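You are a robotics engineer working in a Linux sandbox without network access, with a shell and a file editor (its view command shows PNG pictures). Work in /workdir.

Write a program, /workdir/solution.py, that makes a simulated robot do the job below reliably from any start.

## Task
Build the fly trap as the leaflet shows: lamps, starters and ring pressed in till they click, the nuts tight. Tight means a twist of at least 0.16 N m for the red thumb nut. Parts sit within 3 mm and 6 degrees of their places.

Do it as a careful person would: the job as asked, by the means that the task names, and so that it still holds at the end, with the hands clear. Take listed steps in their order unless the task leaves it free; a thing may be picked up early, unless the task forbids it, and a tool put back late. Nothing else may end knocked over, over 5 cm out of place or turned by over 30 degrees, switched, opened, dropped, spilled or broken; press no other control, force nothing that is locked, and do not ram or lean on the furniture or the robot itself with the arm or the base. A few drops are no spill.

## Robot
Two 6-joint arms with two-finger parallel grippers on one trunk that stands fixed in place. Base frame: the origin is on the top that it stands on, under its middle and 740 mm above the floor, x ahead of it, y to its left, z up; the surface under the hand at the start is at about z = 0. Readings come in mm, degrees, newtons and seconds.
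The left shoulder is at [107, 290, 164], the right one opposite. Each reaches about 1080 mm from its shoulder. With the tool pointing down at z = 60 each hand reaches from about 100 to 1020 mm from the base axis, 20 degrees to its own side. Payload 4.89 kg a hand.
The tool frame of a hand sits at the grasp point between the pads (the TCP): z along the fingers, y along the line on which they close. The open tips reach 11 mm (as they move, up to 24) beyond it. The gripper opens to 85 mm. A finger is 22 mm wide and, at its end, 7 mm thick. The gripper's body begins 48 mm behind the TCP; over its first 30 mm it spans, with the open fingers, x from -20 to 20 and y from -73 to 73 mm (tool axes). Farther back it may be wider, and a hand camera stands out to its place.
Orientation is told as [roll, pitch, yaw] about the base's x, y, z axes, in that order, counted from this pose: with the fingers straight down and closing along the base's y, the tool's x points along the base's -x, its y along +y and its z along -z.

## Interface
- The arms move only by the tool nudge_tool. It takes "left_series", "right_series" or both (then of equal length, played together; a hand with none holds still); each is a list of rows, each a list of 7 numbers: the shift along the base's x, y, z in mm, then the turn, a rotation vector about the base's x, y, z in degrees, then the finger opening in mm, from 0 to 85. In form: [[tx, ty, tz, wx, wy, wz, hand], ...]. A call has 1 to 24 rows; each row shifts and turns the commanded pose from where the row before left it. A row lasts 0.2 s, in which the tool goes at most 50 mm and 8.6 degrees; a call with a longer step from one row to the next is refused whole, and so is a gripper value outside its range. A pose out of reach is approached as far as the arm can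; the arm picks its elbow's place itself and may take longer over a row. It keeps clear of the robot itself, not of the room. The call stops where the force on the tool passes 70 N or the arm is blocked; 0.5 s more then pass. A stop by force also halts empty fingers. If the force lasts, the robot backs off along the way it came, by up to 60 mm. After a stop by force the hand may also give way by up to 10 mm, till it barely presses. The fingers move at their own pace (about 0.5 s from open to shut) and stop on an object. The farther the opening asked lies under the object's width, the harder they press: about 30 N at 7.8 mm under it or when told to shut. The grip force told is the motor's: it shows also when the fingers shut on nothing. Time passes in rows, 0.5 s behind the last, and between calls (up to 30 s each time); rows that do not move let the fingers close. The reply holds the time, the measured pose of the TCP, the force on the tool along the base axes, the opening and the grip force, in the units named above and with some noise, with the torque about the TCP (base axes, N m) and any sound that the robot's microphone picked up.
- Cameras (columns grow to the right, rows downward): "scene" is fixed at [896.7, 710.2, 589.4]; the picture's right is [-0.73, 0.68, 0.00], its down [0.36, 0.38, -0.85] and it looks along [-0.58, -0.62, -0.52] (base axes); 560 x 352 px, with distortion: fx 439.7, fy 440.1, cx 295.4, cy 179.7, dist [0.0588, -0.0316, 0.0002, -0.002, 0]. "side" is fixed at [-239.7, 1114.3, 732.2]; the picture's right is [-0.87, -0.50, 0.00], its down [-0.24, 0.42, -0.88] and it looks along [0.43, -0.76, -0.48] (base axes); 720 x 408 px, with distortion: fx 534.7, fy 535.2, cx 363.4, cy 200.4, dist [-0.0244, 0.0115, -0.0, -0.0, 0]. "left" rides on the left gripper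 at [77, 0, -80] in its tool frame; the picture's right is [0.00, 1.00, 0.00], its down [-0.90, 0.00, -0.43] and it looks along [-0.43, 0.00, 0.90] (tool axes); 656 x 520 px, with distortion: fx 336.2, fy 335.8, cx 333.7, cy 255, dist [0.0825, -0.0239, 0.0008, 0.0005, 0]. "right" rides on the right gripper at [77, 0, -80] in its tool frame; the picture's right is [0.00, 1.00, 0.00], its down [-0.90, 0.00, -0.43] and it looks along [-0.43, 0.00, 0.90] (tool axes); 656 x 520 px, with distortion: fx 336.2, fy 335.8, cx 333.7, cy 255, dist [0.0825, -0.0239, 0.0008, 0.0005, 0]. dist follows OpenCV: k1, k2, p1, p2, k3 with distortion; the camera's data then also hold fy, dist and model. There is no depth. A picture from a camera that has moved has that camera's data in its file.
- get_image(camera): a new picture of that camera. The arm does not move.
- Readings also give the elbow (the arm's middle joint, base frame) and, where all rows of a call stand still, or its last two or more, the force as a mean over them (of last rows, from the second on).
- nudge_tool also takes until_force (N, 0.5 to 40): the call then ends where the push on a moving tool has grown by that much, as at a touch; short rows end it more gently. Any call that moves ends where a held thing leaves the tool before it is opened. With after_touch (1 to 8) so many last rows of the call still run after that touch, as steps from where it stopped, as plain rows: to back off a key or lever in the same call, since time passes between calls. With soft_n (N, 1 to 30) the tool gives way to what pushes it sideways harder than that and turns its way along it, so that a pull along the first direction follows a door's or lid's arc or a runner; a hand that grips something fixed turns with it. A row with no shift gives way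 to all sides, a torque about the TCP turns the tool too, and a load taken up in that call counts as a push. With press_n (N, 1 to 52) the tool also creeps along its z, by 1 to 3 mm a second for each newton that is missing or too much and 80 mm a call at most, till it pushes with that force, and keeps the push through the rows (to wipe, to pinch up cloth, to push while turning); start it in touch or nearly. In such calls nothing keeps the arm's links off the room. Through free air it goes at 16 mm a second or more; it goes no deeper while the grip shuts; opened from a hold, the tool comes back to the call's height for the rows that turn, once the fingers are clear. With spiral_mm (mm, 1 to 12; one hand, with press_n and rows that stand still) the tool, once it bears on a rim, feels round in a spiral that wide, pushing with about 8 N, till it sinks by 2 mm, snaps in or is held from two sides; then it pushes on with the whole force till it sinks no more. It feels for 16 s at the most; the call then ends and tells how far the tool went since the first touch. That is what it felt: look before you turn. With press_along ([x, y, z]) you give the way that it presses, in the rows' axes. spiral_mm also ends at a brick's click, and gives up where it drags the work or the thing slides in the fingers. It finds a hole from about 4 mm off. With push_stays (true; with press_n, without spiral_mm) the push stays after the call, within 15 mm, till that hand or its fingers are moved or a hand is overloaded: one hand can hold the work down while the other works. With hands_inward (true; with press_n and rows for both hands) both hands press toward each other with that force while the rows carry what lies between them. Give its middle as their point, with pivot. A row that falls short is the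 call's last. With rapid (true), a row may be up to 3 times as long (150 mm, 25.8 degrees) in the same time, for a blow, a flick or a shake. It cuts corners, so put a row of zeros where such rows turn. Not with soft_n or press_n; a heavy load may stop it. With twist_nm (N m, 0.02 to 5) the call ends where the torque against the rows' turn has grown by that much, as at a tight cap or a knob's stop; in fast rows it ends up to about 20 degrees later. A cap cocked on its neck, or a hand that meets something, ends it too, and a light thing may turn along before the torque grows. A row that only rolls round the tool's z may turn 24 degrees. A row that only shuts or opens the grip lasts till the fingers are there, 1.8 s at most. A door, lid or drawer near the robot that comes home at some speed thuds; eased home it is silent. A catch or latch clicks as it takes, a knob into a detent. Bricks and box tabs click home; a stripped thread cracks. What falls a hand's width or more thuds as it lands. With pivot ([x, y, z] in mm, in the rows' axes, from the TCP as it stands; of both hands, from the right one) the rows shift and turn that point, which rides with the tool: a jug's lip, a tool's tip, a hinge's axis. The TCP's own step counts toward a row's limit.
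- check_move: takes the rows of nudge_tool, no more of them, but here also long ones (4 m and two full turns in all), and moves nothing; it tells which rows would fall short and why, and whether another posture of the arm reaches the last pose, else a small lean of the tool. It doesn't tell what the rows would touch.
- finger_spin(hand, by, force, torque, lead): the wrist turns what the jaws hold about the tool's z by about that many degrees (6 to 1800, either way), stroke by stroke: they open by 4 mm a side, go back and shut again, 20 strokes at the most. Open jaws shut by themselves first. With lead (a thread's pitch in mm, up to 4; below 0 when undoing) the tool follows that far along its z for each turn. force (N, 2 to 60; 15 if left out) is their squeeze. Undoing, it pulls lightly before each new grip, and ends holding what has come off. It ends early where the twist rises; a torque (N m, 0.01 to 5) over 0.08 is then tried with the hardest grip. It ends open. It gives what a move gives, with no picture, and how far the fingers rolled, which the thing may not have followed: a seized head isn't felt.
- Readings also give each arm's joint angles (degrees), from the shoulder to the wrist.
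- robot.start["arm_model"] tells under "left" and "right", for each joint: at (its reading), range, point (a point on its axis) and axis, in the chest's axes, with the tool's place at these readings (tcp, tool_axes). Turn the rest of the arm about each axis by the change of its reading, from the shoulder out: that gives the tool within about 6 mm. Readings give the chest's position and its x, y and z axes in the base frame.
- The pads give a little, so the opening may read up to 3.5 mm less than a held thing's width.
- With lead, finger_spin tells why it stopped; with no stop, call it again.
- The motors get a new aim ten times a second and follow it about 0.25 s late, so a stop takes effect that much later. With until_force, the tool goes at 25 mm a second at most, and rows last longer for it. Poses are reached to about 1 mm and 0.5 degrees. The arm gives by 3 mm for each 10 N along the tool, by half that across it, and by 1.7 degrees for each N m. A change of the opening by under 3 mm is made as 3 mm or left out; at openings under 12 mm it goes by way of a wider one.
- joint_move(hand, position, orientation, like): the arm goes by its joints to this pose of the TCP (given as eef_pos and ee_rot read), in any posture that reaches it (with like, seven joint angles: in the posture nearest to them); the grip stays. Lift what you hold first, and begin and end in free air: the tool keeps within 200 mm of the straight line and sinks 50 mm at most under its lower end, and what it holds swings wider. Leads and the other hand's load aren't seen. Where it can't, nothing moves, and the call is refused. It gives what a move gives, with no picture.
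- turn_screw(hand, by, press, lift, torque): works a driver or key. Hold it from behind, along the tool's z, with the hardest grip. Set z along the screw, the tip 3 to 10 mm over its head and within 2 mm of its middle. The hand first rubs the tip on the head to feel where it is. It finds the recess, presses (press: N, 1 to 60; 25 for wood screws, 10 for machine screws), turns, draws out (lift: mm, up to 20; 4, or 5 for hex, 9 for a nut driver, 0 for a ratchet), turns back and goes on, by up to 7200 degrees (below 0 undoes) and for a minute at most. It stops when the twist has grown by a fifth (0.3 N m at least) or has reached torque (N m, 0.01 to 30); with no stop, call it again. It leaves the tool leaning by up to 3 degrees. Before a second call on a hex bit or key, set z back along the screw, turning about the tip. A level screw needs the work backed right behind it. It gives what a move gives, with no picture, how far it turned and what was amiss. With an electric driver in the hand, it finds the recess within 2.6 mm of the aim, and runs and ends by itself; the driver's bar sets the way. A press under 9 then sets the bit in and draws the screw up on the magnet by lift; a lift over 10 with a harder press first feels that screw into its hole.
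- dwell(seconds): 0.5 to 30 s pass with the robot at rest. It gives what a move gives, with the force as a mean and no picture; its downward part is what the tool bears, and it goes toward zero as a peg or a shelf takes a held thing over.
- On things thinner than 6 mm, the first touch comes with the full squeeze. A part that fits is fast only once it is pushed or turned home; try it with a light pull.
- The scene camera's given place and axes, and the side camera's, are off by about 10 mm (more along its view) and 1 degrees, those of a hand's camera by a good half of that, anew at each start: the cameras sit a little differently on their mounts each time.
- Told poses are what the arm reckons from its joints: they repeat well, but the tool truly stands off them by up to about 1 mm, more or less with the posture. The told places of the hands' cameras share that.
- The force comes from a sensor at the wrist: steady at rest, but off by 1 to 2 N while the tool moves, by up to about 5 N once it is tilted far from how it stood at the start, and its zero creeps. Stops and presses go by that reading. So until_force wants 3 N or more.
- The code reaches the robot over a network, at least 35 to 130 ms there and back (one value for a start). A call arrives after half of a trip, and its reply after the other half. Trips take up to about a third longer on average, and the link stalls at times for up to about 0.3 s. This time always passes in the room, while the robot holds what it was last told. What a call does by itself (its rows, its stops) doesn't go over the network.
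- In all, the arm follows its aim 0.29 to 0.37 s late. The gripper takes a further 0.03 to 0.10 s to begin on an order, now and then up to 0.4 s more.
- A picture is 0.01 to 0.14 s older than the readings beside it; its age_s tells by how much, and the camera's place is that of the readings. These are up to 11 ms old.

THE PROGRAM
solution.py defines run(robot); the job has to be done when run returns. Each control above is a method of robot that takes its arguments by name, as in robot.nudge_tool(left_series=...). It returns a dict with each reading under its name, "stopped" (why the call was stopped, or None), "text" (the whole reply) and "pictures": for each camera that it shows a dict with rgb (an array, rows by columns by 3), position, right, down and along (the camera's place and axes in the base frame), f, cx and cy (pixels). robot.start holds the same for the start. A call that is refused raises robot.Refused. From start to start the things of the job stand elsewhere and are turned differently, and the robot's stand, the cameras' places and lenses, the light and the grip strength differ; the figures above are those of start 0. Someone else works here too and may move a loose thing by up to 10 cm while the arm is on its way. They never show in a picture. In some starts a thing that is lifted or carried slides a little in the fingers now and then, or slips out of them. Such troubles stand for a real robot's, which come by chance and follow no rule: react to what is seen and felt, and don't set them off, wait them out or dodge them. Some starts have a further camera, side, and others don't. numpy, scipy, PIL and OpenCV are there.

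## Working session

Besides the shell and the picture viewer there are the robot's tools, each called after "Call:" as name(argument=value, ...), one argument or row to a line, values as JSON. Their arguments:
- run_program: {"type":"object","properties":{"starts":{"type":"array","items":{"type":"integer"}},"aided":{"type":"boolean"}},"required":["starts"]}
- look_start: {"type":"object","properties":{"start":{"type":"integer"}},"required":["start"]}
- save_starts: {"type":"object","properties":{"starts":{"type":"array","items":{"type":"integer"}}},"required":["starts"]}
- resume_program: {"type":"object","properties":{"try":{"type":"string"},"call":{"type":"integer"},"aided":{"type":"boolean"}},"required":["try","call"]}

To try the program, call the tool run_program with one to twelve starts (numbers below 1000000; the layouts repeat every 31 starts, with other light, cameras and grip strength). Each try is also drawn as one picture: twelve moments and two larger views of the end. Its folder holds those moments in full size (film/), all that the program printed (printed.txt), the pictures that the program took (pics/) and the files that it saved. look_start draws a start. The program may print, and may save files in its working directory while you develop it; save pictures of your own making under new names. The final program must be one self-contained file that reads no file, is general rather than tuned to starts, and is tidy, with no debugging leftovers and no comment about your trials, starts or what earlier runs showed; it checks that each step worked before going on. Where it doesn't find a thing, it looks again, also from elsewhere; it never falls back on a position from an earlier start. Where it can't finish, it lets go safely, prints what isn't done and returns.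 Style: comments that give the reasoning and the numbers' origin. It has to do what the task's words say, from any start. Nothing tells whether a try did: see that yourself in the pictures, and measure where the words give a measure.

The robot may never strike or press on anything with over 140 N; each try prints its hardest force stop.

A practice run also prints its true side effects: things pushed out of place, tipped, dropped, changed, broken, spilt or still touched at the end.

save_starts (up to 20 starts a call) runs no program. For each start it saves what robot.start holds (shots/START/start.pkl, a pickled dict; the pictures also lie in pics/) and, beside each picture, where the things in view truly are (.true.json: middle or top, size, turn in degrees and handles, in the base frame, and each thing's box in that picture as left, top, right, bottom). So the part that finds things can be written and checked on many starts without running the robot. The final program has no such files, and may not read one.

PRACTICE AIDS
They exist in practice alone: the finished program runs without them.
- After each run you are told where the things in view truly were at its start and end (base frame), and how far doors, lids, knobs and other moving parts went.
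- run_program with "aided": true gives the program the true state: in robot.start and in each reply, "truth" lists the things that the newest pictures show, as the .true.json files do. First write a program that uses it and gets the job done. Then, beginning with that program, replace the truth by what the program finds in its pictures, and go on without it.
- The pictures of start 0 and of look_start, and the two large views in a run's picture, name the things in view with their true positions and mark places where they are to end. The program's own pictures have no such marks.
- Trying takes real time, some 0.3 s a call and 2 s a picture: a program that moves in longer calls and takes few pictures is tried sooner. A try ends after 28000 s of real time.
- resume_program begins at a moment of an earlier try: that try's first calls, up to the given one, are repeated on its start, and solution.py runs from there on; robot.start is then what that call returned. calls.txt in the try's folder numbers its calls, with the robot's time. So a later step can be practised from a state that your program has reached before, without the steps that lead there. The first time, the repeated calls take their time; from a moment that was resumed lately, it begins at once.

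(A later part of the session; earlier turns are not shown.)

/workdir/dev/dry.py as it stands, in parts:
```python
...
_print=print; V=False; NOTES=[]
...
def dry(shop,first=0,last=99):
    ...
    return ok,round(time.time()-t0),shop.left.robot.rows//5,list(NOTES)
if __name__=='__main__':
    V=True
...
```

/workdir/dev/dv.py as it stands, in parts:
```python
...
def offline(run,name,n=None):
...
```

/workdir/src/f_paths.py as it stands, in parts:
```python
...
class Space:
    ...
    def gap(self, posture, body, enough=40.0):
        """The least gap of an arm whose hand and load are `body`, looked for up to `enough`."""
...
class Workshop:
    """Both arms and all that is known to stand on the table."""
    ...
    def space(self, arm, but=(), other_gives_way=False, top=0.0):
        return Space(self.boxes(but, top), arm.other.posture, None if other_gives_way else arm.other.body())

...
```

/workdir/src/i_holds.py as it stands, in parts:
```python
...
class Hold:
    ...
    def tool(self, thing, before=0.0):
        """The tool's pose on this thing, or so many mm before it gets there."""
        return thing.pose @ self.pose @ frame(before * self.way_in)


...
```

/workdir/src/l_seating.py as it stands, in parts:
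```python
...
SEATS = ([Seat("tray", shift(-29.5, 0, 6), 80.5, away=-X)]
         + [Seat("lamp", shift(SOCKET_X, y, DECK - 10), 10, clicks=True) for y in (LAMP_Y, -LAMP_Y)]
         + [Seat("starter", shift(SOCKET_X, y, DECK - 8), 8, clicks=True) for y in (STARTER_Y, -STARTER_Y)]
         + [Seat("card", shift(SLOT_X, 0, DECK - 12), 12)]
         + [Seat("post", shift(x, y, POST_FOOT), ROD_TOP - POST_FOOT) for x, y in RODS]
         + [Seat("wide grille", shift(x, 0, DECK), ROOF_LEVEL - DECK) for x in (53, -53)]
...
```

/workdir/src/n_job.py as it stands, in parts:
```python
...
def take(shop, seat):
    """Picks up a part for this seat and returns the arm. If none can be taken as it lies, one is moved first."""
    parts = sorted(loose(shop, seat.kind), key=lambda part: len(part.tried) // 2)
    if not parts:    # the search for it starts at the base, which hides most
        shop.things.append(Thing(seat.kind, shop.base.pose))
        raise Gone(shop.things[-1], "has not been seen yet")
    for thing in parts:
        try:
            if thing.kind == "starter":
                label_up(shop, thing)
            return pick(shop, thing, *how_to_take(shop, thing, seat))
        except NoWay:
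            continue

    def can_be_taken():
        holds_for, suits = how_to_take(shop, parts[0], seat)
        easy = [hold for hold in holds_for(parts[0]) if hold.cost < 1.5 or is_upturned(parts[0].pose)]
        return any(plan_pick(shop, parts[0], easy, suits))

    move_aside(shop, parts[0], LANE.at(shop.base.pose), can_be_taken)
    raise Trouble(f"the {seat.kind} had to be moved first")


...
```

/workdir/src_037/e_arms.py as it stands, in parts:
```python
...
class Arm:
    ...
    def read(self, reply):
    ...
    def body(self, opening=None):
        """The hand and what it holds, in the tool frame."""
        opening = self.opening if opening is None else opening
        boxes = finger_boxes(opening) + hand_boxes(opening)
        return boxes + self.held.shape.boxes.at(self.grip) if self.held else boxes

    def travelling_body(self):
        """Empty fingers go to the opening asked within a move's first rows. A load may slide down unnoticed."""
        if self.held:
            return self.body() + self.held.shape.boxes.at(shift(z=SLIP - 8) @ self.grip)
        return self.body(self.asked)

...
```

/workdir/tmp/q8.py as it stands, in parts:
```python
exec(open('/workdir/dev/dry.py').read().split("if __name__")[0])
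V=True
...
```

```bash
cd /workdir && kill -- -$(cat /tmp/bash_jobs.1000/b4c52f5be24a/pid); cat > tmp/q12.py <<'EOF'
exec(open('/workdir/dev/dry.py').read().split("if __name__")[0])
shop=offline(sys.argv[1],'before0'); _print('wall',shop.wall)
_b=build_in
def build_in(shop,seat):
    try: _b(shop,seat)
    except Trouble as t:
        if 'moved first' in str(t): raise
        _print(SEATS.index(seat),t,[f.name for f in traceback.extract_tb(sys.exc_info()[2])])
        for a in shop.arms: _print(a.name,a.posture.joints,a.tool[:3,3],shop.space(a).gap(a.posture,a.travelling_body()))
        pickle.dump([a.posture.joints for a in shop.arms],open('tmp/j.pkl','wb'))
        if len(sys.argv)>2: exec(open(sys.argv[2]).read(),globals())
        sys.exit()
_print(dry(shop))
EOF
timeout 250 python tmp/q12.py 037_start62 & timeout 250 python tmp/q12.py 037_start44; wait
```

```text
wall -640.0
1 no way to the lamp in the other hand ['build_in', 'build_in', 'hand_over']
left [ 12.48 -24.58 139.75 128.    44.91 107.83] [300.    54.08 239.41] 40.0
right [ 135.    5.   70.   75.   90. -100.] [-399.4  -150.11  446.84] 24.134992948794547
```

```bash
cd /workdir && cat > tmp/q13.py <<'EOF'
import faulthandler; faulthandler.dump_traceback_later(60,exit=True)
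exec(open('/workdir/dev/dry.py').read().split("if __name__")[0])
shop=offline(sys.argv[1],'before0'); _print('wall',shop.wall,flush=True); V=True
_print(dry(shop))
EOF
python -u tmp/q13.py 037_start62 2>&1 | tail -32 | cut -c1-150
```

```text
8 post 1.0
9 post 0.8
10 wide grille 0.4
11 wide grille 0.4
12 narrow grille 0.4
13 narrow grille 0.4
14 roof 0.5
15 nut 1.0
16 nut 6.2
17 nut 4.9
18 nut 5.0
Timeout (0:01:00)!
Thread 0x00007f6ab0558780 (most recent call first):
  File "/workdir/src/a_geometry.py", line 120 in gap_to_balls
  File "/workdir/src/f_paths.py", line 26 in gap
  File "/workdir/src/f_paths.py", line 103 in is_free
  File "/workdir/src/f_paths.py", line 67 in grow
  File "/workdir/src/f_paths.py", line 76 in explore
  File "/workdir/src/f_paths.py", line 128 in find_way
  File "/workdir/src/f_paths.py", line 190 in way
  File "/workdir/src/f_paths.py", line 195 in go
  File "/workdir/src/f_paths.py", line 242 in <genexpr>
  File "/workdir/src/f_paths.py", line 242 in park
  File "/workdir/src/f_paths.py", line 230 in travel
  File "/workdir/src/j_picking.py", line 109 in approach
  File "/workdir/src/j_picking.py", line 119 in pick
  File "/workdir/src/n_job.py", line 53 in take
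  File "/workdir/src/n_job.py", line 101 in build_in
  File "/workdir/src/n_job.py", line 149 in insist
  File "<string>", line 44 in dry
  File "/workdir/tmp/q13.py", line 4 in <module>
```

```bash
cd /workdir && cat > tmp/q14.py <<'EOF'
exec(open('/workdir/dev/dry.py').read().split("if __name__")[0])
shop=offline('037_start62','before0'); _print('wall',shop.wall,flush=True)
def clear_hands(s): pass
dry(shop,0,15)
_go=Workshop.go
def go(self,arm,goal,then=()):
    t=time.time(); j=arm.posture.joints; r=_go(self,arm,goal,then); _print(arm.name,j.round(),'->',goal.joints.round(),r,round(time.time()-t,1),round(self.space(arm).gap(goal,arm.body()),1),traceback.extract_stack()[-2].name,traceback.extract_stack()[-3].name,flush=True); 
    N[0]+=not r
    if N[0]>14: sys.exit()
    return r
N=[0]
Workshop.go=go
dry(shop,15,20)
EOF
timeout 300 python -u tmp/q14.py 2>&1 | tail -42 | cut -c1-170
```

```text
wall -636.0
right [ 38.   4. 103. 107.  90. -52.] -> [ 45. -20.  52.  32.  90. -52.] True 0.0 39.2 travel approach
left [  25.   33.   58.   54.   75. -159.] -> [ 68.  32.  88. 120.  90. -22.] True 0.1 40.0 travel approach
left [ 68.  34.  90. 124.  90. -22.] -> [ 26.  -0. 107. 106.  90.  -4.] True 0.0 36.0 travel hover
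right [ 45. -20.  52.  32.  90. -52.] -> [  17.   12.   95.   96.   52. -106.] True 0.0 33.2 post_watcher hover
right [  17.   12.   95.   96.   52. -106.] -> [ 135.    5.   70.   75.   90. -100.] True 1.1 20.1 travel approach
left [ 26.  -1. 106. 105.  90.  -4.] -> [ 71.  33.  90. 133.  83. -36.] True 0.1 22.6 travel approach
left [ 71.  36.  89. 135.  83. -35.] -> [ 43.  13.  95. 120.  93.  13.] True 0.1 38.0 travel hover
right [ 135.    5.   70.   75.   90. -100.] -> [  -3.    2.  102.   80.   58. -130.] False 0.8 39.1 post_watcher hover
right [ 135.    5.   70.   75.   90. -100.] -> [  17.   31.   62.   54.   80. -167.] False 0.8 24.2 post_watcher hover
right [ 135.    5.   70.   75.   90. -100.] -> [  12.   25.   71.   59.   74. -159.] False 0.8 27.0 post_watcher hover
right [ 135.    5.   70.   75.   90. -100.] -> [   2.   11.   91.   72.   63. -140.] False 0.8 39.1 post_watcher hover
right [ 135.    5.   70.   75.   90. -100.] -> [   3.    0.  107.   97.   71. -119.] False 0.8 31.0 post_watcher hover
left [ 44.  12.  96. 120.  93.  13.] -> [ 42.  18.  84. 103.  90.  12.] True 0.0 36.2 travel take_again
left [ 42.  18.  84. 102.  90.  12.] -> [ 66.  41.  71. 113.  90. -35.] True 0.0 38.1 travel approach
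left [ 66.  43.  73. 116.  90. -35.] -> [ 33. -11. 116. 105.  90.   3.] True 0.1 38.0 travel hover
right [ 135.    5.   70.   75.   90. -100.] -> [  21.   -0.  109.  101.   51. -101.] False 0.8 33.2 post_watcher hover
right [ 135.    5.   70.   75.   90. -100.] -> [  34.   34.   57.   57.   69. -152.] False 0.8 33.2 post_watcher hover
right [ 135.    5.   70.   75.   90. -100.] -> [  30.   26.   71.   66.   63. -142.] False 0.7 31.6 post_watcher hover
right [ 135.    5.   70.   75.   90. -100.] -> [  23.    9.   97.   88.   54. -117.] False 0.8 31.6 post_watcher hover
right [ 135.    5.   70.   75.   90. -100.] -> [ 21.  -8. 120. 116.  51. -82.] False 0.8 26.8 post_watcher hover
left [ 33. -11. 115. 104.  90.   3.] -> [ 66.  54.  50. 111.  80. -56.] True 0.0 17.0 travel approach
left [ 67.  57.  50. 114.  80. -56.] -> [ 48.   5. 105. 122.  88. -11.] True 0.0 36.6 travel hover
right [ 135.    5.   70.   75.   90. -100.] -> [ -13.  -36.  132.   85.   52. -107.] False 0.7 40.0 post_watcher hover
right [ 135.    5.   70.   75.   90. -100.] -> [   8.    5.   97.   69.   67. -149.] False 0.8 40.0 post_watcher hover
right [ 135.    5.   70.   75.   90. -100.] -> [   2.   -3.  106.   74.   63. -140.] False 0.8 39.1 post_watcher hover
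right [ 135.    5.   70.   75.   90. -100.] -> [  -9.  -23.  124.   82.   55. -120.] False 0.8 40.0 post_watcher hover
right [ 135.    5.   70.   75.   90. -100.] -> [ -1. -32. 132. 100.  69. -90.] False 0.8 31.0 post_watcher hover
```

```bash
cd /workdir && wc -l src/*.py && cat src/d_body.py && cat src/f_paths.py
```

```text
   137 src/a_geometry.py
   290 src/b_edges.py
   134 src/c_shapes.py
   119 src/d_body.py
   178 src/e_arms.py
   242 src/f_paths.py
   162 src/g_finding.py
   157 src/h_survey.py
   143 src/i_holds.py
   234 src/j_picking.py
    92 src/k_watching.py
   220 src/l_seating.py
   201 src/m_clearing.py
   185 src/n_job.py
  2494 total
# ----------------------------------------------------------------------------
# The robot's body. Link lengths and joint ranges come from robot.start["arm_model"],
# the gripper's outline from pictures of one hand taken by the other.
# ----------------------------------------------------------------------------
DOWN = np.diag([-1.0, 1.0, -1.0, 1.0])                      # the tool at roll, pitch, yaw 0
MOUNT = shift(77, 0, -80) @ turn(y=-25.5) @ turn(z=90)      # a hand camera's nominal pose in the tool frame
UPPER_ARM, FOREARM, SIDE_STEP, WRIST_LINK, WRIST_TO_TCP = 425.0, 392.0, 134.0, 100.0, 242.0
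# A few degrees inside the true ranges. The elbow stops where the wrist comes near the upper arm,
# and the fifth joint stays 25 degrees from its singular ends.
JOINT_LOW = np.array([-165, -90, 10, -60, 25, -170.0])
JOINT_HIGH = np.array([165, 108, 156, 268, 155, 170.0])
# The camera mast between the arms leans back by 13 degrees, and may bear a head.
MAST = (Boxes.spanning((-105, 48, -48, 48, 0, 125), (-200, -40, -70, 70, 760, 900))
        + Boxes.spanning((-22, 22, -22, 22, 0, 760)).at(shift(-5, 0, 110) @ turn(y=-13)))
TABLE_NEAR, TABLE_FAR, TABLE_WIDTH = -50.0, 750.0, 1300.0


def tip_reach(opening):
    """How far the fingertips stand beyond the TCP: they swing on 57.5 mm links, from 11 mm open to 24 mm shut."""
    return math.sqrt(57.5 ** 2 - (opening / 2 - 5.65) ** 2) - 33.1


def finger_boxes(opening):
    tip, inner = tip_reach(opening), opening / 2
    return Boxes.spanning(*[(-11, 11, s * inner, s * (inner + 13.5), tip - 38, tip) for s in (1, -1)])


def hand_boxes(opening):
    """The gripper behind its fingers: linkage, palm, body, and (last) the camera and the box opposite it."""
    tip, inner = tip_reach(opening), opening / 2
    linkage = [(-19, 19, s * inner, s * (inner + wide), tip - back, tip - front)
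               for s in (1, -1) for wide, front, back in ((29, 38, 55), (42, 55, 72))]
    return Boxes.spanning(*linkage, (-20, 20, -73, 73, -100, -48), (-38, 38, -38, 38, -165, -95),
                          (-62, -20, -19, 19, -120, -74), (30, 106, -19, 19, -130, -74))


def pads_shape(opening):
    """The two finger pads as the hand's own camera sees them; their front corners are cut off by 3 mm."""
    tip, inner = tip_reach(opening), opening / 2
    side = [(11, tip - 37.5), (11, tip - 3.5), (10, tip - 1), (7.5, tip)]
    pads = [Hull([(a * x, s * y, z) for x, z in side for a in (1, -1) for y in (inner, inner + 7)], GREY, [k])
            for k, s in enumerate((1, -1))]
    spans = [(-11, 11, s * inner, s * (inner + 7), tip - 38, tip) for s in (1, -1)]
    spans += [(-10, 10, s * (inner + 7), s * (inner + 14), tip - 38, tip - 3) for s in (1, -1)]
    return Shape(pads, Boxes.spanning(*spans) + hand_boxes(opening)[:4])


def balls_along(start, end, radius):
    count = 2 + int(norm(end - start) / (0.7 * radius))
    return np.c_[np.linspace(start, end, count), np.full(count, radius)]


class Posture:
    """An arm at given joint angles. `sign` is 1 for the left arm and -1 for its mirror image on the right."""

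    def __init__(self, sign, joints):
        self.sign, self.joints = sign, np.array(joints, float)
        pan, shoulder, elbow, wrist, bend, roll = self.joints
        swing = turn(z=-sign * pan)
        ahead, inward = swing[:3, 0], -sign * swing[:3, 1]
        pitched = swing @ turn(y=shoulder + elbow - wrist)
        self.tool = pitched @ turn(x=sign * (bend - 90)) @ turn(z=sign * roll) @ DOWN

        def leaning(angle):
            return math.sin(math.radians(angle)) * ahead + math.cos(math.radians(angle)) * Z

        root = np.array([60.0, 420.0 * sign, 164.0])
        knee = root + UPPER_ARM * leaning(shoulder)
        end = knee + FOREARM * leaning(shoulder + elbow)
        link, point = pitched[:3, 0], self.tool[:3, 2]
        centre = end + SIDE_STEP * inward + WRIST_LINK * link
        self.tool[:3, 3] = centre + WRIST_TO_TCP * point
        # Column, shoulder and upper arm; elbow and forearm; the three wrist housings.
        self.links = [(root - 150 * Z, root + 10 * Z, 66), (root + 40 * inward, root + 145 * inward, 62),
                      (root + 138 * inward, knee + 138 * inward, 52),
                      (knee + 145 * inward, knee + 10 * inward, 60), (knee + 7 * inward, end + 7 * inward, 42),
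                      (end - 10 * inward, end + SIDE_STEP * inward, 43),
                      (end + SIDE_STEP * inward - 20 * link, centre, 43), (centre - 20 * point, centre + 90 * point, 43)]
        # The room is given more: the upper arm's end caps, and the forearm as thick as its elbow housing.
        self.bulges = np.vstack([[*(root + 178 * inward), 62], [*(knee + 178 * inward), 60],
                                 balls_along(*self.links[4][:2], 62)])

    @staticmethod
    def reaching(sign, tool):
        """The elbow-up posture with the tool at this pose, or None."""
        wrist = tool[:3, 3] - WRIST_TO_TCP * tool[:3, 2] - [60.0, 420.0 * sign, 164.0]
        radius = math.hypot(wrist[0], wrist[1])
        if radius < SIDE_STEP + 25:
            return None
        swing = heading(wrist) + sign * math.degrees(math.asin(SIDE_STEP / radius))
        rest = turn(z=-swing) @ tool @ DOWN
        pitch = math.atan2(rest[0, 2], rest[2, 2])
        bend = -math.degrees(math.asin(np.clip(rest[1, 2], -1, 1)))
        roll = math.degrees(math.atan2(rest[1, 0], rest[1, 1]))
        out = math.sqrt(radius ** 2 - SIDE_STEP ** 2) - WRIST_LINK * math.cos(pitch)
        up = wrist[2] + WRIST_LINK * math.sin(pitch)
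        cosine = (out ** 2 + up ** 2 - UPPER_ARM ** 2 - FOREARM ** 2) / (2 * UPPER_ARM * FOREARM)
        if abs(cosine) >= 1:
            return None
        elbow = math.acos(cosine)
        shoulder = math.atan2(out, up) - math.atan2(FOREARM * math.sin(elbow), UPPER_ARM + FOREARM * cosine)
        joints = np.array([wrap(-sign * swing), *np.degrees([shoulder, elbow, shoulder + elbow - pitch]),
                           90 + sign * bend, sign * roll])
        return Posture(sign, joints) if ((joints > JOINT_LOW) & (joints < JOINT_HIGH)).all() else None

    def balls(self, first=0, last=8):
        return np.vstack([balls_along(*link) for link in self.links[first:last]])

    def boxes(self):
        """The links as boxes, to tell what they hide from a camera."""
        starts, ends, radii = (np.array(column, float) for column in zip(*self.links))
        along = unit(ends - starts)
        across = unit(np.cross(along, [0.48, 0.6, 0.64]))
        return Boxes((starts + ends) / 2, np.c_[radii, radii, norm(ends - starts, axis=1) / 2 + radii],
                     np.stack([across, np.cross(along, across), along], axis=2))


def ball_gap(one, two):
    return (norm(one[:, None, :3] - two[None, :, :3], axis=2) - one[:, None, 3] - two[None, :, 3]).min()
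# ----------------------------------------------------------------------------
# Finding a way. The robot keeps clear of itself but not of the room, so every path is checked here first.
# ----------------------------------------------------------------------------
TRAVEL_GAP = 14.0   # mm kept in fast moves, which lag and cut corners by several mm
LINK_GAP = 8.0      # mm more for the arms' links, whose outlines are only roughly known
SELF_GAP = 12.0     # mm more between the robot's own parts, as check_move wants it
JOINT_WEIGHTS = np.array([1, 1, 0.8, 0.5, 0.5, 0.4])    # about as the lengths that the joints move


class Space:
    """What an arm must keep clear of: these boxes, and the other arm in a given posture."""

    def __init__(self, boxes, other_posture, other_body=None):
        self.fixed = boxes
        # Without a body, the other arm is taken to give way, and only its column counts.
        self.balls = other_posture.balls(0, 1)
        if other_body is not None:
            self.balls = np.vstack([self.balls, other_posture.balls(1) + [0, 0, 0, SELF_GAP]])
        self.hand = Boxes() if other_body is None else other_body.at(other_posture.tool)

    def gap(self, posture, body, enough=40.0):
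        """The least gap of an arm whose hand and load are `body`, looked for up to `enough`."""
        if posture is None:
            return -math.inf
        hand, links = body.at(posture.tool), posture.balls(1)
        rough = min(self.fixed.gap_to_balls(np.vstack([links, posture.bulges])),
                    self.hand.gap_to_balls(links) - SELF_GAP, ball_gap(links, self.balls), hand.gap_to_balls(self.balls),
                    hand.gap_to_balls(posture.balls(0, 6)), ball_gap(posture.balls(5), posture.balls(0, 3)))
        return min(rough - LINK_GAP, hand.gap(self.fixed + self.hand, enough))

    def least_gap(self, sign, poses, body, enough=40.0, give_up=0.0):
        """The least gap along a path of tool poses; a jump in the joints counts as no way at all."""
        least, last = enough, None
        for pose in poses:
            posture = Posture.reaching(sign, pose)
            if posture is None or (last is not None and abs(posture.joints - last.joints).max() > 30):
                return -math.inf
            least, last = min(least, self.gap(posture, body, enough)), posture
            if least < give_up:
                break
        return least


def swing(start, end):
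    """Joint angles on the straight line between two sets of them, so close that no link moves over 35 mm."""
    return np.linspace(start, end, 2 + int((abs(end - start) * JOINT_WEIGHTS).max() / 2.5))


def swung(sign, start, end):
    return [Posture(sign, joints).tool for joints in swing(start, end)]


def raised(posture, height):
    """The posture with the tool lifted straight up to this height, or as near to it as the arm reaches."""
    for lift in np.arange(height - posture.tool[2, 3], 10, -40):
        higher = Posture.reaching(posture.sign, shift(z=lift) @ posture.tool)
        if higher:
            return higher
    return posture


def explore(is_free, starts, ends):
    """Joint angles that lead from one of the starts to one of the ends, or None. Two trees grow toward angles
    picked at random and toward each other (RRT-Connect); then the corners that can be cut are dropped."""
    def grow(tree, toward, most):
        chain = min(tree, key=lambda chain: norm((chain[-1] - toward) * JOINT_WEIGHTS))
        steps = list(itertools.takewhile(is_free, swing(chain[-1], toward)[1:most]))
        tree += [chain + steps[-1:]] * bool(steps)
        return chain + steps[-1:]

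    trees, chance = ([[joints] for joints in starts], [[joints] for joints in ends]), np.random.default_rng(0)
    for attempt in range(160):
        middle = starts[-1] + chance.random() * (ends[-1] - starts[-1])
        aim = middle + chance.normal(0, 0.6 + attempt / 160, 6) * [35, 25, 25, 25, 15, 40]
        one = grow(trees[attempt % 2], np.clip(aim, JOINT_LOW + 1, JOINT_HIGH - 1), 14)
        two = grow(trees[1 - attempt % 2], one[-1], 100)
        if np.allclose(one[-1], two[-1]):
            rest = (one + two[-2::-1])[::-1 if attempt % 2 else 1]
            corners = [rest.pop(0)]
            while rest:
                far = next(k for k in range(len(rest) - 1, -1, -1) if not k or all(map(is_free, swing(corners[-1], rest[k]))))
                corners, rest = corners + [rest[far]], rest[far + 1:]
            return corners
    return None


def find_way(space, start, end, body):
    """Legs of tool poses from one posture to another, or None. It tries the direct way, then ways over the
    top of everything, then detours."""
    def leg(a, b, poses):
        # Near its ends a way may be as tight as those ends are.
        need = min(TRAVEL_GAP, tightest if a is start or b is end else TRAVEL_GAP)
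        return poses if space.least_gap(start.sign, poses, body, need + 1, need) >= need else None

    def straight_leg(a, b):
        return [] if a is b else leg(a, b, straight(a.tool, b.tool, 20))

    def across(a, b):
        return leg(a, b, straight(a.tool, b.tool, 25)) or leg(a, b, swung(a.sign, a.joints, b.joints))

    def is_free(joints):
        posture = Posture.reaching(start.sign, Posture(start.sign, joints).tool)
        return posture and abs(posture.joints - joints).max() < 1 and space.gap(posture, body, 15) >= TRAVEL_GAP

    def side_steps(posture):
        tools = (frame(70 * way + 20 * Z) @ posture.tool for way in (-posture.tool[:3, 2], X, -X, Y, -Y))
        return [step for step in (Posture.reaching(posture.sign, tool) for tool in tools) if step and is_free(step.joints)]

    gaps = space.gap(start, body), space.gap(end, body)
    if gaps[0] < -6 or gaps[1] <= 0:
        return None
    tightest = max(1.0, min(gaps) - 1.5)
    if tightest >= TRAVEL_GAP - 1.5 or effort(start.tool, end.tool) < 60:
        direct = across(start, end)
        if direct:
            return [direct]
    ups, downs = [start], [end]
    for height in (100, 170, 240, 310, 390, 480):
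        up, down = raised(start, height), raised(end, height)
        rise, sink = straight_leg(start, up), straight_leg(down, end)
        ups += [up] * bool(rise)
        downs += [down] * bool(sink)
        middle = height > 200 and rise is not None and sink is not None and across(up, down)
        if middle:
            return [poses for poses in (rise, middle, sink) if poses]
    ups = [step for step in side_steps(start) if straight_leg(start, step)] + ups
    downs = [step for step in side_steps(end) if straight_leg(step, end)] + downs
    corners = explore(is_free, [up.joints for up in ups], [down.joints for down in downs])
    if not corners:
        return None
    middle = [swung(start.sign, a, b) for a, b in zip(corners, corners[1:])]
    legs = [straight(start.tool, middle[0][0], 20), *middle, straight(middle[-1][-1], end.tool, 20)]
    return [poses for poses in legs if effort(poses[0], poses[-1]) > 1]


def parking_places(arm):
    """Postures with the hand high and hanging down, those that point outward and ahead first.
    The last shape is slim enough to stand beside the wall."""
    roll = np.clip(arm.posture.joints[5], -100, 100)
    return [Posture(arm.sign, [pan, shoulder, elbow, shoulder + elbow, 90, roll])
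            for pan in (-10, 15, -35, -60, 45, -80, 75, -100, -125, -150, 105, 135)
            for shoulder, elbow in ((-20, 95), (-35, 115), (5, 70), (-20, 52))]


class Workshop:
    """Both arms and all that is known to stand on the table."""

    def __init__(self, robot):
        self.left, self.right = Arm(robot, "left", 1), Arm(robot, "right", -1)
        self.left.other, self.right.other = self.right, self.left
        self.arms = [self.left, self.right]
        self.things, self.base = [], None
        # Until they are seen, the wall is taken to be as near as the right arm's foot allows,
        # and all room up to the height of the trap and of the leaflet counts as taken.
        self.wall = -505.0
        tiles = Boxes.spanning(*[(x, 800, y, y + 200, 0, z) for x, z in ((245, 130), (290, 180), (560, 270))
                                 for y in range(-800, 800, 200)])
        # Where the shoulders are, nothing stands.
        shoulders = np.vstack([[*arm.posture.balls(0, 2), arm.posture.bulges[0]] for arm in self.arms])
        self.unseen = tiles[[k for k in range(len(tiles)) if tiles[[k]].gap_to_balls(shoulders) > 20]]
        self.objection = ""     # the robot's, to the last move that was checked
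        self.setbacks = 0       # in the present step

    def table(self):
        return TABLE_NEAR, TABLE_FAR, self.wall, self.wall + TABLE_WIDTH

    def standing(self, but=()):
        return [thing for thing in self.things if thing not in (self.left.held, self.right.held, *but)]

    def load_of(self, support):
        return [thing for thing in self.standing() if thing.support is support]

    def moved(self, support, change):
        """Notes that a thing has moved, with all that stands on it."""
        for thing in [support] + self.load_of(support):
            thing.pose = thing.rested = change @ thing.pose

    def boxes(self, but=(), top=0.0):
        room = Boxes.spanning((-900, 1200, -900, 900, -60, top), (-900, 1500, -1200, self.wall, 0, 1500))
        return sum((thing.boxes() for thing in self.standing(but)), room + MAST + self.unseen)

    def blinds(self, but=()):
        return sum((thing.boxes() for thing in self.things if thing not in but), Boxes())

    def space(self, arm, but=(), other_gives_way=False, top=0.0):
        return Space(self.boxes(but, top), arm.other.posture, None if other_gives_way else arm.other.body())

    def way(self, arm, goal, other_posture):
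        """Legs to a posture while the other arm stands like that, or None."""
        return find_way(Space(self.boxes(), other_posture, arm.other.body()), arm.posture, goal, arm.travelling_body())

    def go(self, arm, goal, then=()):
        """Travels with the other arm where it is; tells whether there was a way. The robot has the last word
        on its own body, also for the tool poses that come next."""
        legs = [[arm.aim, goal.tool]] if effort(arm.tool, goal.tool) < 3 else self.way(arm, goal, arm.other.posture)
        if not legs:
            return False
        poses = [pose for leg in legs for pose in leg[1:]]
        self.objection = arm.objection(poses[::-math.ceil(len(poses) / (MOST_ROWS - len(then)))][::-1] + list(then))
        if self.objection:
            return False
        legs[0][0] = arm.aim
        stopped = arm.follow(legs)
        if stopped or effort(arm.tool, goal.tool) > 15:
            raise Trouble(f"the {arm.name} arm did not arrive ({stopped or 'out of reach'})")
        return True

    def parkings(self, arm, postures, body):
        """Where the other arm can wait while this one takes these postures; the tight places come last."""
        other, boxes, tight = arm.other, self.boxes(), []
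        spaces = [Space(boxes, posture, body) for posture in postures]
        for place in parking_places(other):
            gaps = list(itertools.takewhile(lambda gap: gap > 5, (space.gap(place, other.body()) for space in spaces)))
            if len(gaps) == len(spaces) and min(gaps) > 18:
                yield place
            elif len(gaps) == len(spaces):
                tight.append(place)
        yield from tight

    def travel(self, arm, tool, then=()):
        """Brings the tool to a pose. The other arm gives way if need be, also for the poses that come next."""
        postures = [Posture.reaching(arm.sign, pose) for pose in (tool, *then)]
        if not all(postures):
            raise NoWay(f"out of the {arm.name} arm's reach")
        apart, body = Space(Boxes(), arm.other.posture, arm.other.body()), arm.travelling_body()
        self.objection = ""
        if all(apart.gap(posture, body) > 4 for posture in postures) and self.go(arm, postures[0], then):
            return
        for parked in (False, True):    # the arm may itself bar the other's way out
            if "robot's body" in self.objection or (parked and not self.park(arm)):
                break
            for place in itertools.islice(self.parkings(arm, postures, body), 6):
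                if self.way(arm, postures[0], place) and self.go(arm.other, place):
                    if self.go(arm, postures[0], then):
                        return
                    if "robot's body" in self.objection:
                        break
        raise NoWay(f"no way for the {arm.name} arm")

    def park(self, arm):
        free = (place for place in parking_places(arm) if self.space(arm).gap(place, arm.body()) > 18)
        return any(self.go(arm, place) for place in itertools.islice(free, 8))
```

```bash
cd /workdir && cat src/j_picking.py && cat src/n_job.py
```

```text
# ----------------------------------------------------------------------------
# Picking up, and passing from hand to hand
# ----------------------------------------------------------------------------
STAND_OFF = 60.0    # mm back from a grasp, where the hand takes its last look


def empty_hand(opening):
    return finger_boxes(opening) + hand_boxes(opening)


def backed(tool, distance):
    return tool @ shift(z=-distance)


def foot_room(tool, opening):
    """How far the hand stays from the axes of the arms' feet. The robot refuses to go under some 88 to 100 mm."""
    axes = np.array([(60, y, z, 0) for y in (420, -420) for z in (0, 20, 40, 60)])
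    return empty_hand(opening).at(tool).gap_to_balls(axes)


def lifted(tool, thing):
    """Straight up out of a rack. Off the table, a leaning hand also draws away from what it leans to avoid."""
    return frame(42 * Z if thing.support else 30 * Z - 18 * tool[:3, 2] * [1, 1, 0]) @ tool


def plan_pick(shop, thing, holds, suits):
    """Each (arm, hold) that is free to take the thing and `suits` what follows, the cheapest first."""
    options = []
    for arm in shop.arms:
        # The holds themselves keep the tips off the table, so it is lowered out of the reckoning here.
        space = shop.space(arm, [thing], other_gives_way=True, top=-5.0)
        for hold in holds:
            tool = hold.tool(thing)
            posture = Posture.reaching(arm.sign, tool)
            gap = space.gap(posture, empty_hand(hold.opening), 6)
            if gap > 1.0 and foot_room(tool, hold.opening) > 88:
                stretch = abs(posture.joints[2] - 100) / 25 + max(0, abs(posture.joints[5]) - 110) / 20
                crowding = max(0, 100 - foot_room(tool, hold.opening)) / 1.5
                repeats = sum(user is arm and effort(used.pose, hold.pose) < 40 for user, used in thing.tried)
                options.append((hold.cost + stretch + crowding + 1.5 * repeats + (6 - gap), len(options), arm, hold, space))
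    for _, _, arm, hold, space in sorted(options):
        tool, hand = hold.tool(thing), empty_hand(hold.opening)
        # The hand comes in along its fingers or, where that is barred, the way that it will leave.
        for hold.way_in in (-Z, unit(apply(inv(tool), lifted(tool, thing)[:3, 3]))):
            way = straight(tool, hold.tool(thing, STAND_OFF), 12) + straight(tool, lifted(tool, thing), 15)
            postures = [Posture.reaching(arm.sign, pose) for pose in way]
            if all(space.gap(posture, hand, 2) > 1.0 for posture in postures):
                if any(shop.parkings(arm, postures[::2], hand)) and suits(arm, hold):
                    yield arm, hold
                break


def look_again(shop, thing, shot, least_share=0.5):
    """Corrects a resting thing's pose from a close shot; tells whether it is still about there.
    A panel seen edge on could be anywhere along its slot, so a part in a rack is first placed by the rack."""
    searches, rack = [(5, 6)], thing.support
    if rack:
        seen = Thing(rack.kind, rack.pose)
        fit = fit_resting(seen, [shot], shop.blinds([rack]).grown(-0.5), 5, 3)
        if fit.count >= 25 and fit.share < 0.4:
            return False
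        shop.moved(rack, seen.pose @ inv(rack.pose) if fit.count >= 25 else STANDING)
        searches.insert(0, (2, 1, (1.5, 1.5, 0.4, 0.15, 0.15, 1.5)))
    for search in searches:
        seen = Thing(thing.kind, thing.pose)
        fit = fit_resting(seen, [shot], shop.blinds([thing]), *search)
        if fit.count >= 12 and fit.share > least_share:
            thing.pose = seen.pose
            return True
    return False


def lies_other_way_up(shop, thing, shot):
    """From afar a tray or a nut looks much the same on its head. A close shot shows the rim or the cone."""
    if thing.kind not in UPTURNED or abs(thing.pose[2, 2]) < 0.95:
        return False
    over = UPTURNED[thing.kind]
    ways = [Thing(thing.kind, thing.pose @ flip) for flip in (STANDING, over if is_upright(thing) else inv(over))]
    same, other = (fit_resting(way, [shot], shop.blinds([thing]), 5, 6) for way in ways)
    flipped = other.share > 0.7 and other.evidence > same.evidence + 3
    if flipped:
        thing.pose = thing.rested = ways[1].pose
    return flipped


def grasp(arm, thing, hold):
    """From the stand-off pose: goes in, shuts the fingers, and checks that they stopped on the part."""
    tool = hold.tool(thing)
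    arm.glide(hold.tool(thing, 28))
    touched = arm.feel(tool, 6, 4)
    if effort(arm.tool, tool) > (3 if touched else 8):
        arm.glide(hold.tool(thing, STAND_OFF))
        raise Trouble(f"the fingers were stopped on their way to the {thing.kind}")
    arm.open_to(0)
    # The pads give, so the opening reads up to 3.5 mm under the width.
    if not max(0.4, hold.width - 4.5) < arm.opening < hold.width + 2:
        arm.open_to(hold.opening)
        arm.glide(hold.tool(thing, STAND_OFF))
        raise Trouble(f"the fingers did not close on the {thing.kind}")
    arm.held, arm.grip, arm.hold = thing, squared(inv(arm.tool) @ thing.pose, hold), hold


def approach(shop, thing, holds, suits):
    """Brings a hand to the stand-off pose of a hold; returns that arm and hold."""
    for arm, hold in itertools.islice(plan_pick(shop, thing, holds, suits), 14):
        tool = hold.tool(thing)
        arm.asked = hold.opening
        try:
            shop.travel(arm, hold.tool(thing, STAND_OFF), then=[tool, lifted(tool, thing)])
            return arm, hold
        except NoWay:
            continue
    raise NoWay(f"no hand can get at the {thing.kind}")


def pick(shop, thing, holds_for, suits):
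    """Takes the thing up and returns the arm that has it."""
    for _ in range(4):
        arm, hold = approach(shop, thing, holds_for(thing), suits)
        tool, axes, shot = hold.tool(thing), thing.pose[:3, :3], arm.look()
        if lies_other_way_up(shop, thing, shot):
            raise Trouble(f"the {thing.kind} lies the other way up")
        if not look_again(shop, thing, shot):
            raise Gone(thing, "is not where it was")
        if thing.kind in ("nut", "starter") and abs(axes[2, 2]) > 0.95:    # round, so the fit's turn means nothing
            thing.pose = frame(thing.pose[:3, 3], axes)
        if effort(tool, hold.tool(thing)) < 25:
            thing.rested = thing.pose
            thing.tried.append((arm, hold))
            grasp(arm, thing, hold)
            arm.glide(lifted(arm.tool, thing), 6)
            return arm
    raise Trouble(f"the {thing.kind} does not stay put")


def plan_handover(shop, giver, thing, grip, width):
    """(giver's tool, taker's hold) for a meeting in mid-air with both hands leaning in like a V, or None."""
    taker, boxes = giver.other, shop.boxes([thing])
    giving = empty_hand(width + 14)
    best, best_gap = None, 2.5
    for hold in holds_from_above(thing.kind)[::2]:
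        if thing.kind == "starter":    # round, so the taker's fingers can always cross the giver's
            hold.pose = turn(z=heading(inv(grip)[:3, 1]) + 90) @ hold.pose
        relative = grip @ hold.pose
        taking = empty_hand(hold.opening)
        apart = taking.at(relative).gap(giving, 12)
        if apart <= best_gap:
            continue
        # The V's frame: z halves the angle between the hands, y points from the right one to the left.
        up = -unit(Z + relative[:3, 2])
        side = giver.sign * unit(relative[:3, 2] - Z)
        vee = frame(apply(grip, hold.at), np.column_stack([np.cross(side, up), side, up]))
        for (x, z), yaw, roll, pitch in itertools.product(((300, 270), (400, 300), (230, 250)), (0, 25, -25),
                                                          (0, 15, -15), (0, 25, -25)):
            tool = shift(x, 0, z) @ turn(z=yaw) @ turn(x=roll) @ turn(y=pitch) @ inv(vee)
            given = Posture.reaching(giver.sign, tool)
            way = straight(tool @ relative, backed(tool @ relative, STAND_OFF), 30)
            taken = Posture.reaching(taker.sign, way[0])
            if not (given and taken and Posture.reaching(giver.sign, backed(tool, STAND_OFF))):
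                continue
            if (Space(boxes, taken).gap(given, giving) > 15
                    and Space(boxes, given, Boxes()).least_gap(taker.sign, way, taking) > 15
                    and giving.at(tool).gap_to_balls(taken.balls()) > 15):
                best, best_gap = (tool, hold), apart
                break
    return best


def squared(grip, hold):
    """The grip without what the pads don't allow: the part can only slide and turn along their faces."""
    meant = inv(hold.pose)
    pinch = apply(meant, hold.at)
    slide = (apply(grip, hold.at) - pinch) * [1, 0, 1]
    return frame(slide) @ moved_about(pinch, [0, 0, 0, *(rotation_between(meant, grip) * Y)]) @ meant


def fit_held(arm, shots, blinds, reach, slip=(0, 0, 0)):
    """Fits the part in the fingers within `reach` mm and degrees, after a slip sideways, outward and round."""
    grip = squared(arm.grip, arm.hold)
    pinch = apply(grip, arm.hold.at)
    grip = moved_about(pinch, (0, 0, 0, 0, slip[2], 0)) @ shift(slip[0], 0, slip[1]) @ grip
    jobs = [(shot, arm.held.shape, lambda v, seen=inv(shot.eye) @ arm.tool: seen @ moved_about(pinch, v) @ grip,
             (shot.robot.grown(1.0) + blinds).at(inv(shot.eye))) for shot in shots]
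    fit = Fit(jobs, (reach / 2, 0.2, reach / 2, 0.05, reach / 3, 0.15),
              {0: (reach, reach / 8), 2: (reach, reach / 8), 4: (reach, reach / 6)})
    fit.grip = moved_about(pinch, fit.values) @ grip
    return fit


SLIPS = (list(itertools.product([0], (0, 9, 18, 27), (0, -12, 12))) + list(itertools.product([0], (0, 9), (-24, 24)))
         + [(sideways, 0, 0) for sideways in (-20, -10, 10, 20)])


def measure_grip(shop, arm, shots):
    """Finds how the part sits in the fingers now. Long edges match even after a slide along them, so slips are
    tried too, and believed where they fit clearly better. One that spoils the plans made so far is a trouble."""
    blinds = shop.blinds([arm.held])
    fit = fit_held(arm, shots, blinds, 4)
    if fit.share < 0.85:
        slipped = max((fit_held(arm, shots, blinds, 6.5, slip) for slip in SLIPS), key=lambda other: other.evidence)
        fit = slipped if slipped.evidence > fit.evidence + 15 + 0.04 * fit.count else fit
    if fit.share < 0.4:    # after a second go from another side, the touch has to tell
        if shop.setbacks % 2 == 0:
            raise Trouble(f"the {arm.held.kind} can't be made out in the hand")
        return
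    slid = effort(arm.grip @ frame(arm.hold.at), fit.grip @ frame(arm.hold.at))
    arm.grip, arm.held.pose = fit.grip, arm.tool @ fit.grip
    if slid > 30:
        raise Trouble(f"the {arm.held.kind} has turned in the fingers")


def hand_over(shop, giver):
    """The other hand takes the part by its top end; returns that arm."""
    thing, taker = giver.held, giver.other
    plan = plan_handover(shop, giver, thing, giver.grip, giver.hold.width)
    if not plan:
        raise NoWay(f"the hands can't meet to pass the {thing.kind}")
    tool, hold = plan
    if taker.tool[2, 3] < 330:    # down there it would be shut in under the giver
        shop.park(taker)
    shop.travel(giver, tool)
    taker.asked = hold.opening
    if not shop.go(taker, Posture.reaching(taker.sign, hold.tool(thing, 40))):
        raise NoWay(f"no way to the {thing.kind} in the other hand")
    shots = [giver.look(), taker.look()]
    measure_grip(shop, giver, shots)
    # The two arms disagree by a millimetre or two, so the taker goes by its own eye.
    seen = Thing(thing.kind, thing.pose)
    fit = fit_resting(seen, shots[1:], Boxes(), 3, 0, (2, 2, 2, 1, 1, 1))
    grasp(taker, seen if fit.share > 0.3 else thing, hold)
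    giver.held, taker.held = None, thing
    giver.open_to(giver.hold.opening)
    giver.glide(backed(giver.tool, STAND_OFF), 12)
    return taker
# ----------------------------------------------------------------------------
# The job
# ----------------------------------------------------------------------------
TRIES = 12


def label_up(shop, starter):
    """A starter's outline is the same either way up; its top end is the one with the white print."""
    for end, outward in ((36, 1), (0, -1)):
        facing = heading(-outward * starter.pose[:3, 2])
        spots = np.vstack([circle(radius, end, count=round(10 * radius)) for radius in np.arange(0.5, 8, 0.5)])
        shot = close_look(shop, apply(starter.pose, spots[::40]), [facing, facing + 25, facing - 25], (50, 40, 30),
                          (190, 240, 300), [starter])
        if shot:
            if not look_again(shop, starter, shot):
                raise Gone(starter, "is not where it was")
            colours = shot.colours(shot.project(apply(starter.pose, spots))[None])[0]
            # Red over green is about 0.4 on the bare green, and 0.75 on the print.
            paleness = colours[:, 0] / np.maximum(colours[:, 1], 0.02)
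            if (np.percentile(paleness, 97) - np.median(paleness) > 0.12) != (end > 0):
                starter.pose = starter.rested = starter.pose @ shift(z=36) @ turn(y=180)
            return
    raise NoWay("neither end of the starter can be seen")


def how_to_take(shop, thing, seat):
    """The holds and the test that picking needs: a standing part goes straight in, a lying one changes hands,
    and one on its head is tipped over first."""
    if is_upright(thing):
        return (lambda part: holds_from_above(part.kind),
                lambda arm, hold: ways_in(shop, arm, thing, seat, inv(hold.pose), hold.opening))

    def can_be_tipped(arm, hold):
        return any(ways_down(shop, arm, thing, tipped_spots(shop, thing, hold), inv(hold.pose), hold.opening))

    def can_be_passed(arm, hold):
        plan = plan_handover(shop, arm, thing, inv(hold.pose), hold.width)
        return plan and ways_in(shop, arm.other, thing, seat, inv(plan[1].pose), plan[1].opening)

    return (holds_for_carrying, can_be_tipped) if is_upturned(thing.pose) else (holds_for_passing, can_be_passed)


def take(shop, seat):
    """Picks up a part for this seat and returns the arm. If none can be taken as it lies, one is moved first."""
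    parts = sorted(loose(shop, seat.kind), key=lambda part: len(part.tried) // 2)
    if not parts:    # the search for it starts at the base, which hides most
        shop.things.append(Thing(seat.kind, shop.base.pose))
        raise Gone(shop.things[-1], "has not been seen yet")
    for thing in parts:
        try:
            if thing.kind == "starter":
                label_up(shop, thing)
            return pick(shop, thing, *how_to_take(shop, thing, seat))
        except NoWay:
            continue

    def can_be_taken():
        holds_for, suits = how_to_take(shop, parts[0], seat)
        easy = [hold for hold in holds_for(parts[0]) if hold.cost < 1.5 or is_upturned(parts[0].pose)]
        return any(plan_pick(shop, parts[0], easy, suits))

    move_aside(shop, parts[0], LANE.at(shop.base.pose), can_be_taken)
    raise Trouble(f"the {seat.kind} had to be moved first")


def make_room(shop):
    """Moves what lies in the tray's way, and the last parts where the finished trap would shut them in."""
    lane, trap = LANE.at(shop.base.pose), TRAP.at(shop.base.pose)
    for thing in loose(shop):
        shop.unseen = trap
        shut_in = thing.kind in ("nut", "ring") and thing.boxes().gap(trap) < 40 and not within_grasp(shop, thing)
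        shop.unseen = Boxes()
        if shut_in or (thing.kind in ("lamp", "starter", "nut", "ring", "block") and thing.boxes().gap(lane) < 1):
            move_aside(shop, thing, lane + trap.grown(20))


def holder(shop):
    return next((arm for arm in shop.arms if arm.held), None)


def can_go_in(shop, arm, seat):
    """Whether to go on with the part as it is held. One from a rack wouldn't stand on the table anyway;
    the others get a fresh grip when half of the tries are spent."""
    if arm.held.kind != seat.kind or not arm.hold.for_fitting:
        return False
    return bool(arm.held.support or (shop.setbacks != TRIES // 2
                                     and ways_in(shop, arm, arm.held, seat, arm.grip, arm.hold.opening)))


def build_in(shop, seat):
    """Takes the step up from whatever state an earlier try left."""
    arm = holder(shop)
    if arm and not can_go_in(shop, arm, seat):
        thing = arm.held
        if not lay_aside(shop, arm):
            raise Gone(thing, "may have toppled")
        arm = None
    if not arm:
        if seat.kind == "tray":
            make_room(shop)
        arm = take(shop, seat)
    if is_upturned(arm.held.rested):
        thing = arm.held
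        set_down(shop, arm, tipped_spots(shop, thing, arm.hold))
        raise Gone(thing, "lay on its head and has been tipped over")
    if not arm.hold.for_fitting:
        arm = hand_over(shop, arm)
    put_in(shop, arm, seat)


def put_back(shop, block, home):
    """The wooden block is no part of the trap, so it ends where it stood, or as near as the tray's handle lets it."""
    arm = holder(shop)
    if not arm and norm(block.pose[:2, 3] - home[:2, 3]) < 30:
        return
    alike = [home @ turn(z=angle) for angle in range(0, 360, 90)]
    home = min(alike, key=lambda pose: norm(rotation_between(pose, block.pose)))
    spots = list(itertools.islice(spots_near(shop, block, home, 4, Boxes(), cell=5), 60))
    set_down(shop, arm or pick_to_carry(shop, block, spots[:20]), spots)


def draw_back(shop, arm, seat):
    """After a trouble: out of the seat and off whatever the hand is close to, gently, so that it can travel again."""
    if arm.held and arm.held.kind == seat.kind:
        out = still_out(shop, arm, seat)
        line = apply(shop.base.pose, seat.pose[:3, 3] + out * seat.away)
        if out < seat.entry + 12 and norm(arm.held.pose[:3, 3] - line) < 15:
            arm.feel(frame(shop.base.pose[:3, :3] @ seat.away * (seat.entry + 15 - out)) @ arm.aim, 6, 4)
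    for _ in range(3):
        space, body = shop.space(arm), arm.travelling_body()
        if space.gap(arm.posture, body) > 3:
            return
        ways = [backed(arm.tool, 25), shift(z=25) @ arm.tool, shift(y=25) @ arm.tool]    # the last leads off the wall
        arm.feel(max(ways, key=lambda way: space.gap(Posture.reaching(arm.sign, way), body)), 10, 4)


def insist(shop, seat, step, *arguments):
    """Runs a step until it works. After a trouble the hands draw back, and what has strayed is looked for."""
    strayed = None
    for shop.setbacks in range(TRIES + 1):
        try:
            for arm in shop.arms * bool(shop.setbacks):
                draw_back(shop, arm, seat)
            if shop.setbacks == TRIES:
                break
            if strayed:
                find_again(shop, strayed)
                strayed = None
            return step(shop, *arguments)
        except Trouble as trouble:
            print(f"{seat.kind}: {trouble}")
            strayed = trouble.thing if isinstance(trouble, Gone) else strayed
    raise Lost(f"the {seat.kind} did not go in within {TRIES} tries")


def clear_hands(shop):
    """Sets down what a hand still holds and lifts both arms out of the way."""
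    for arm in shop.arms:
        try:
            if arm.held:
                lay_aside(shop, arm)
            shop.park(arm)
        except Trouble as trouble:
            print(f"the {arm.name} hand could not be cleared: {trouble}")


def run(robot):
    shop, done = Workshop(robot), 0
    try:
        try:
            survey(shop)
        except Trouble as trouble:    # something may have been moved meanwhile
            print(f"survey: {trouble}")
            survey(shop)
        homes = [(block, block.pose) for block in loose(shop, "block")]
        for seat in SEATS:
            insist(shop, seat, build_in, seat)
            done += 1
            for block, home in homes * (seat.kind == "tray"):
                insist(shop, seat, put_back, block, home)
        print("The fly trap is built.")
    except (Trouble, Lost) as trouble:
        print(f"Stopped: {trouble}. Not done: {', '.join(seat.kind for seat in SEATS[done:])}.")
    finally:
        clear_hands(shop)
```

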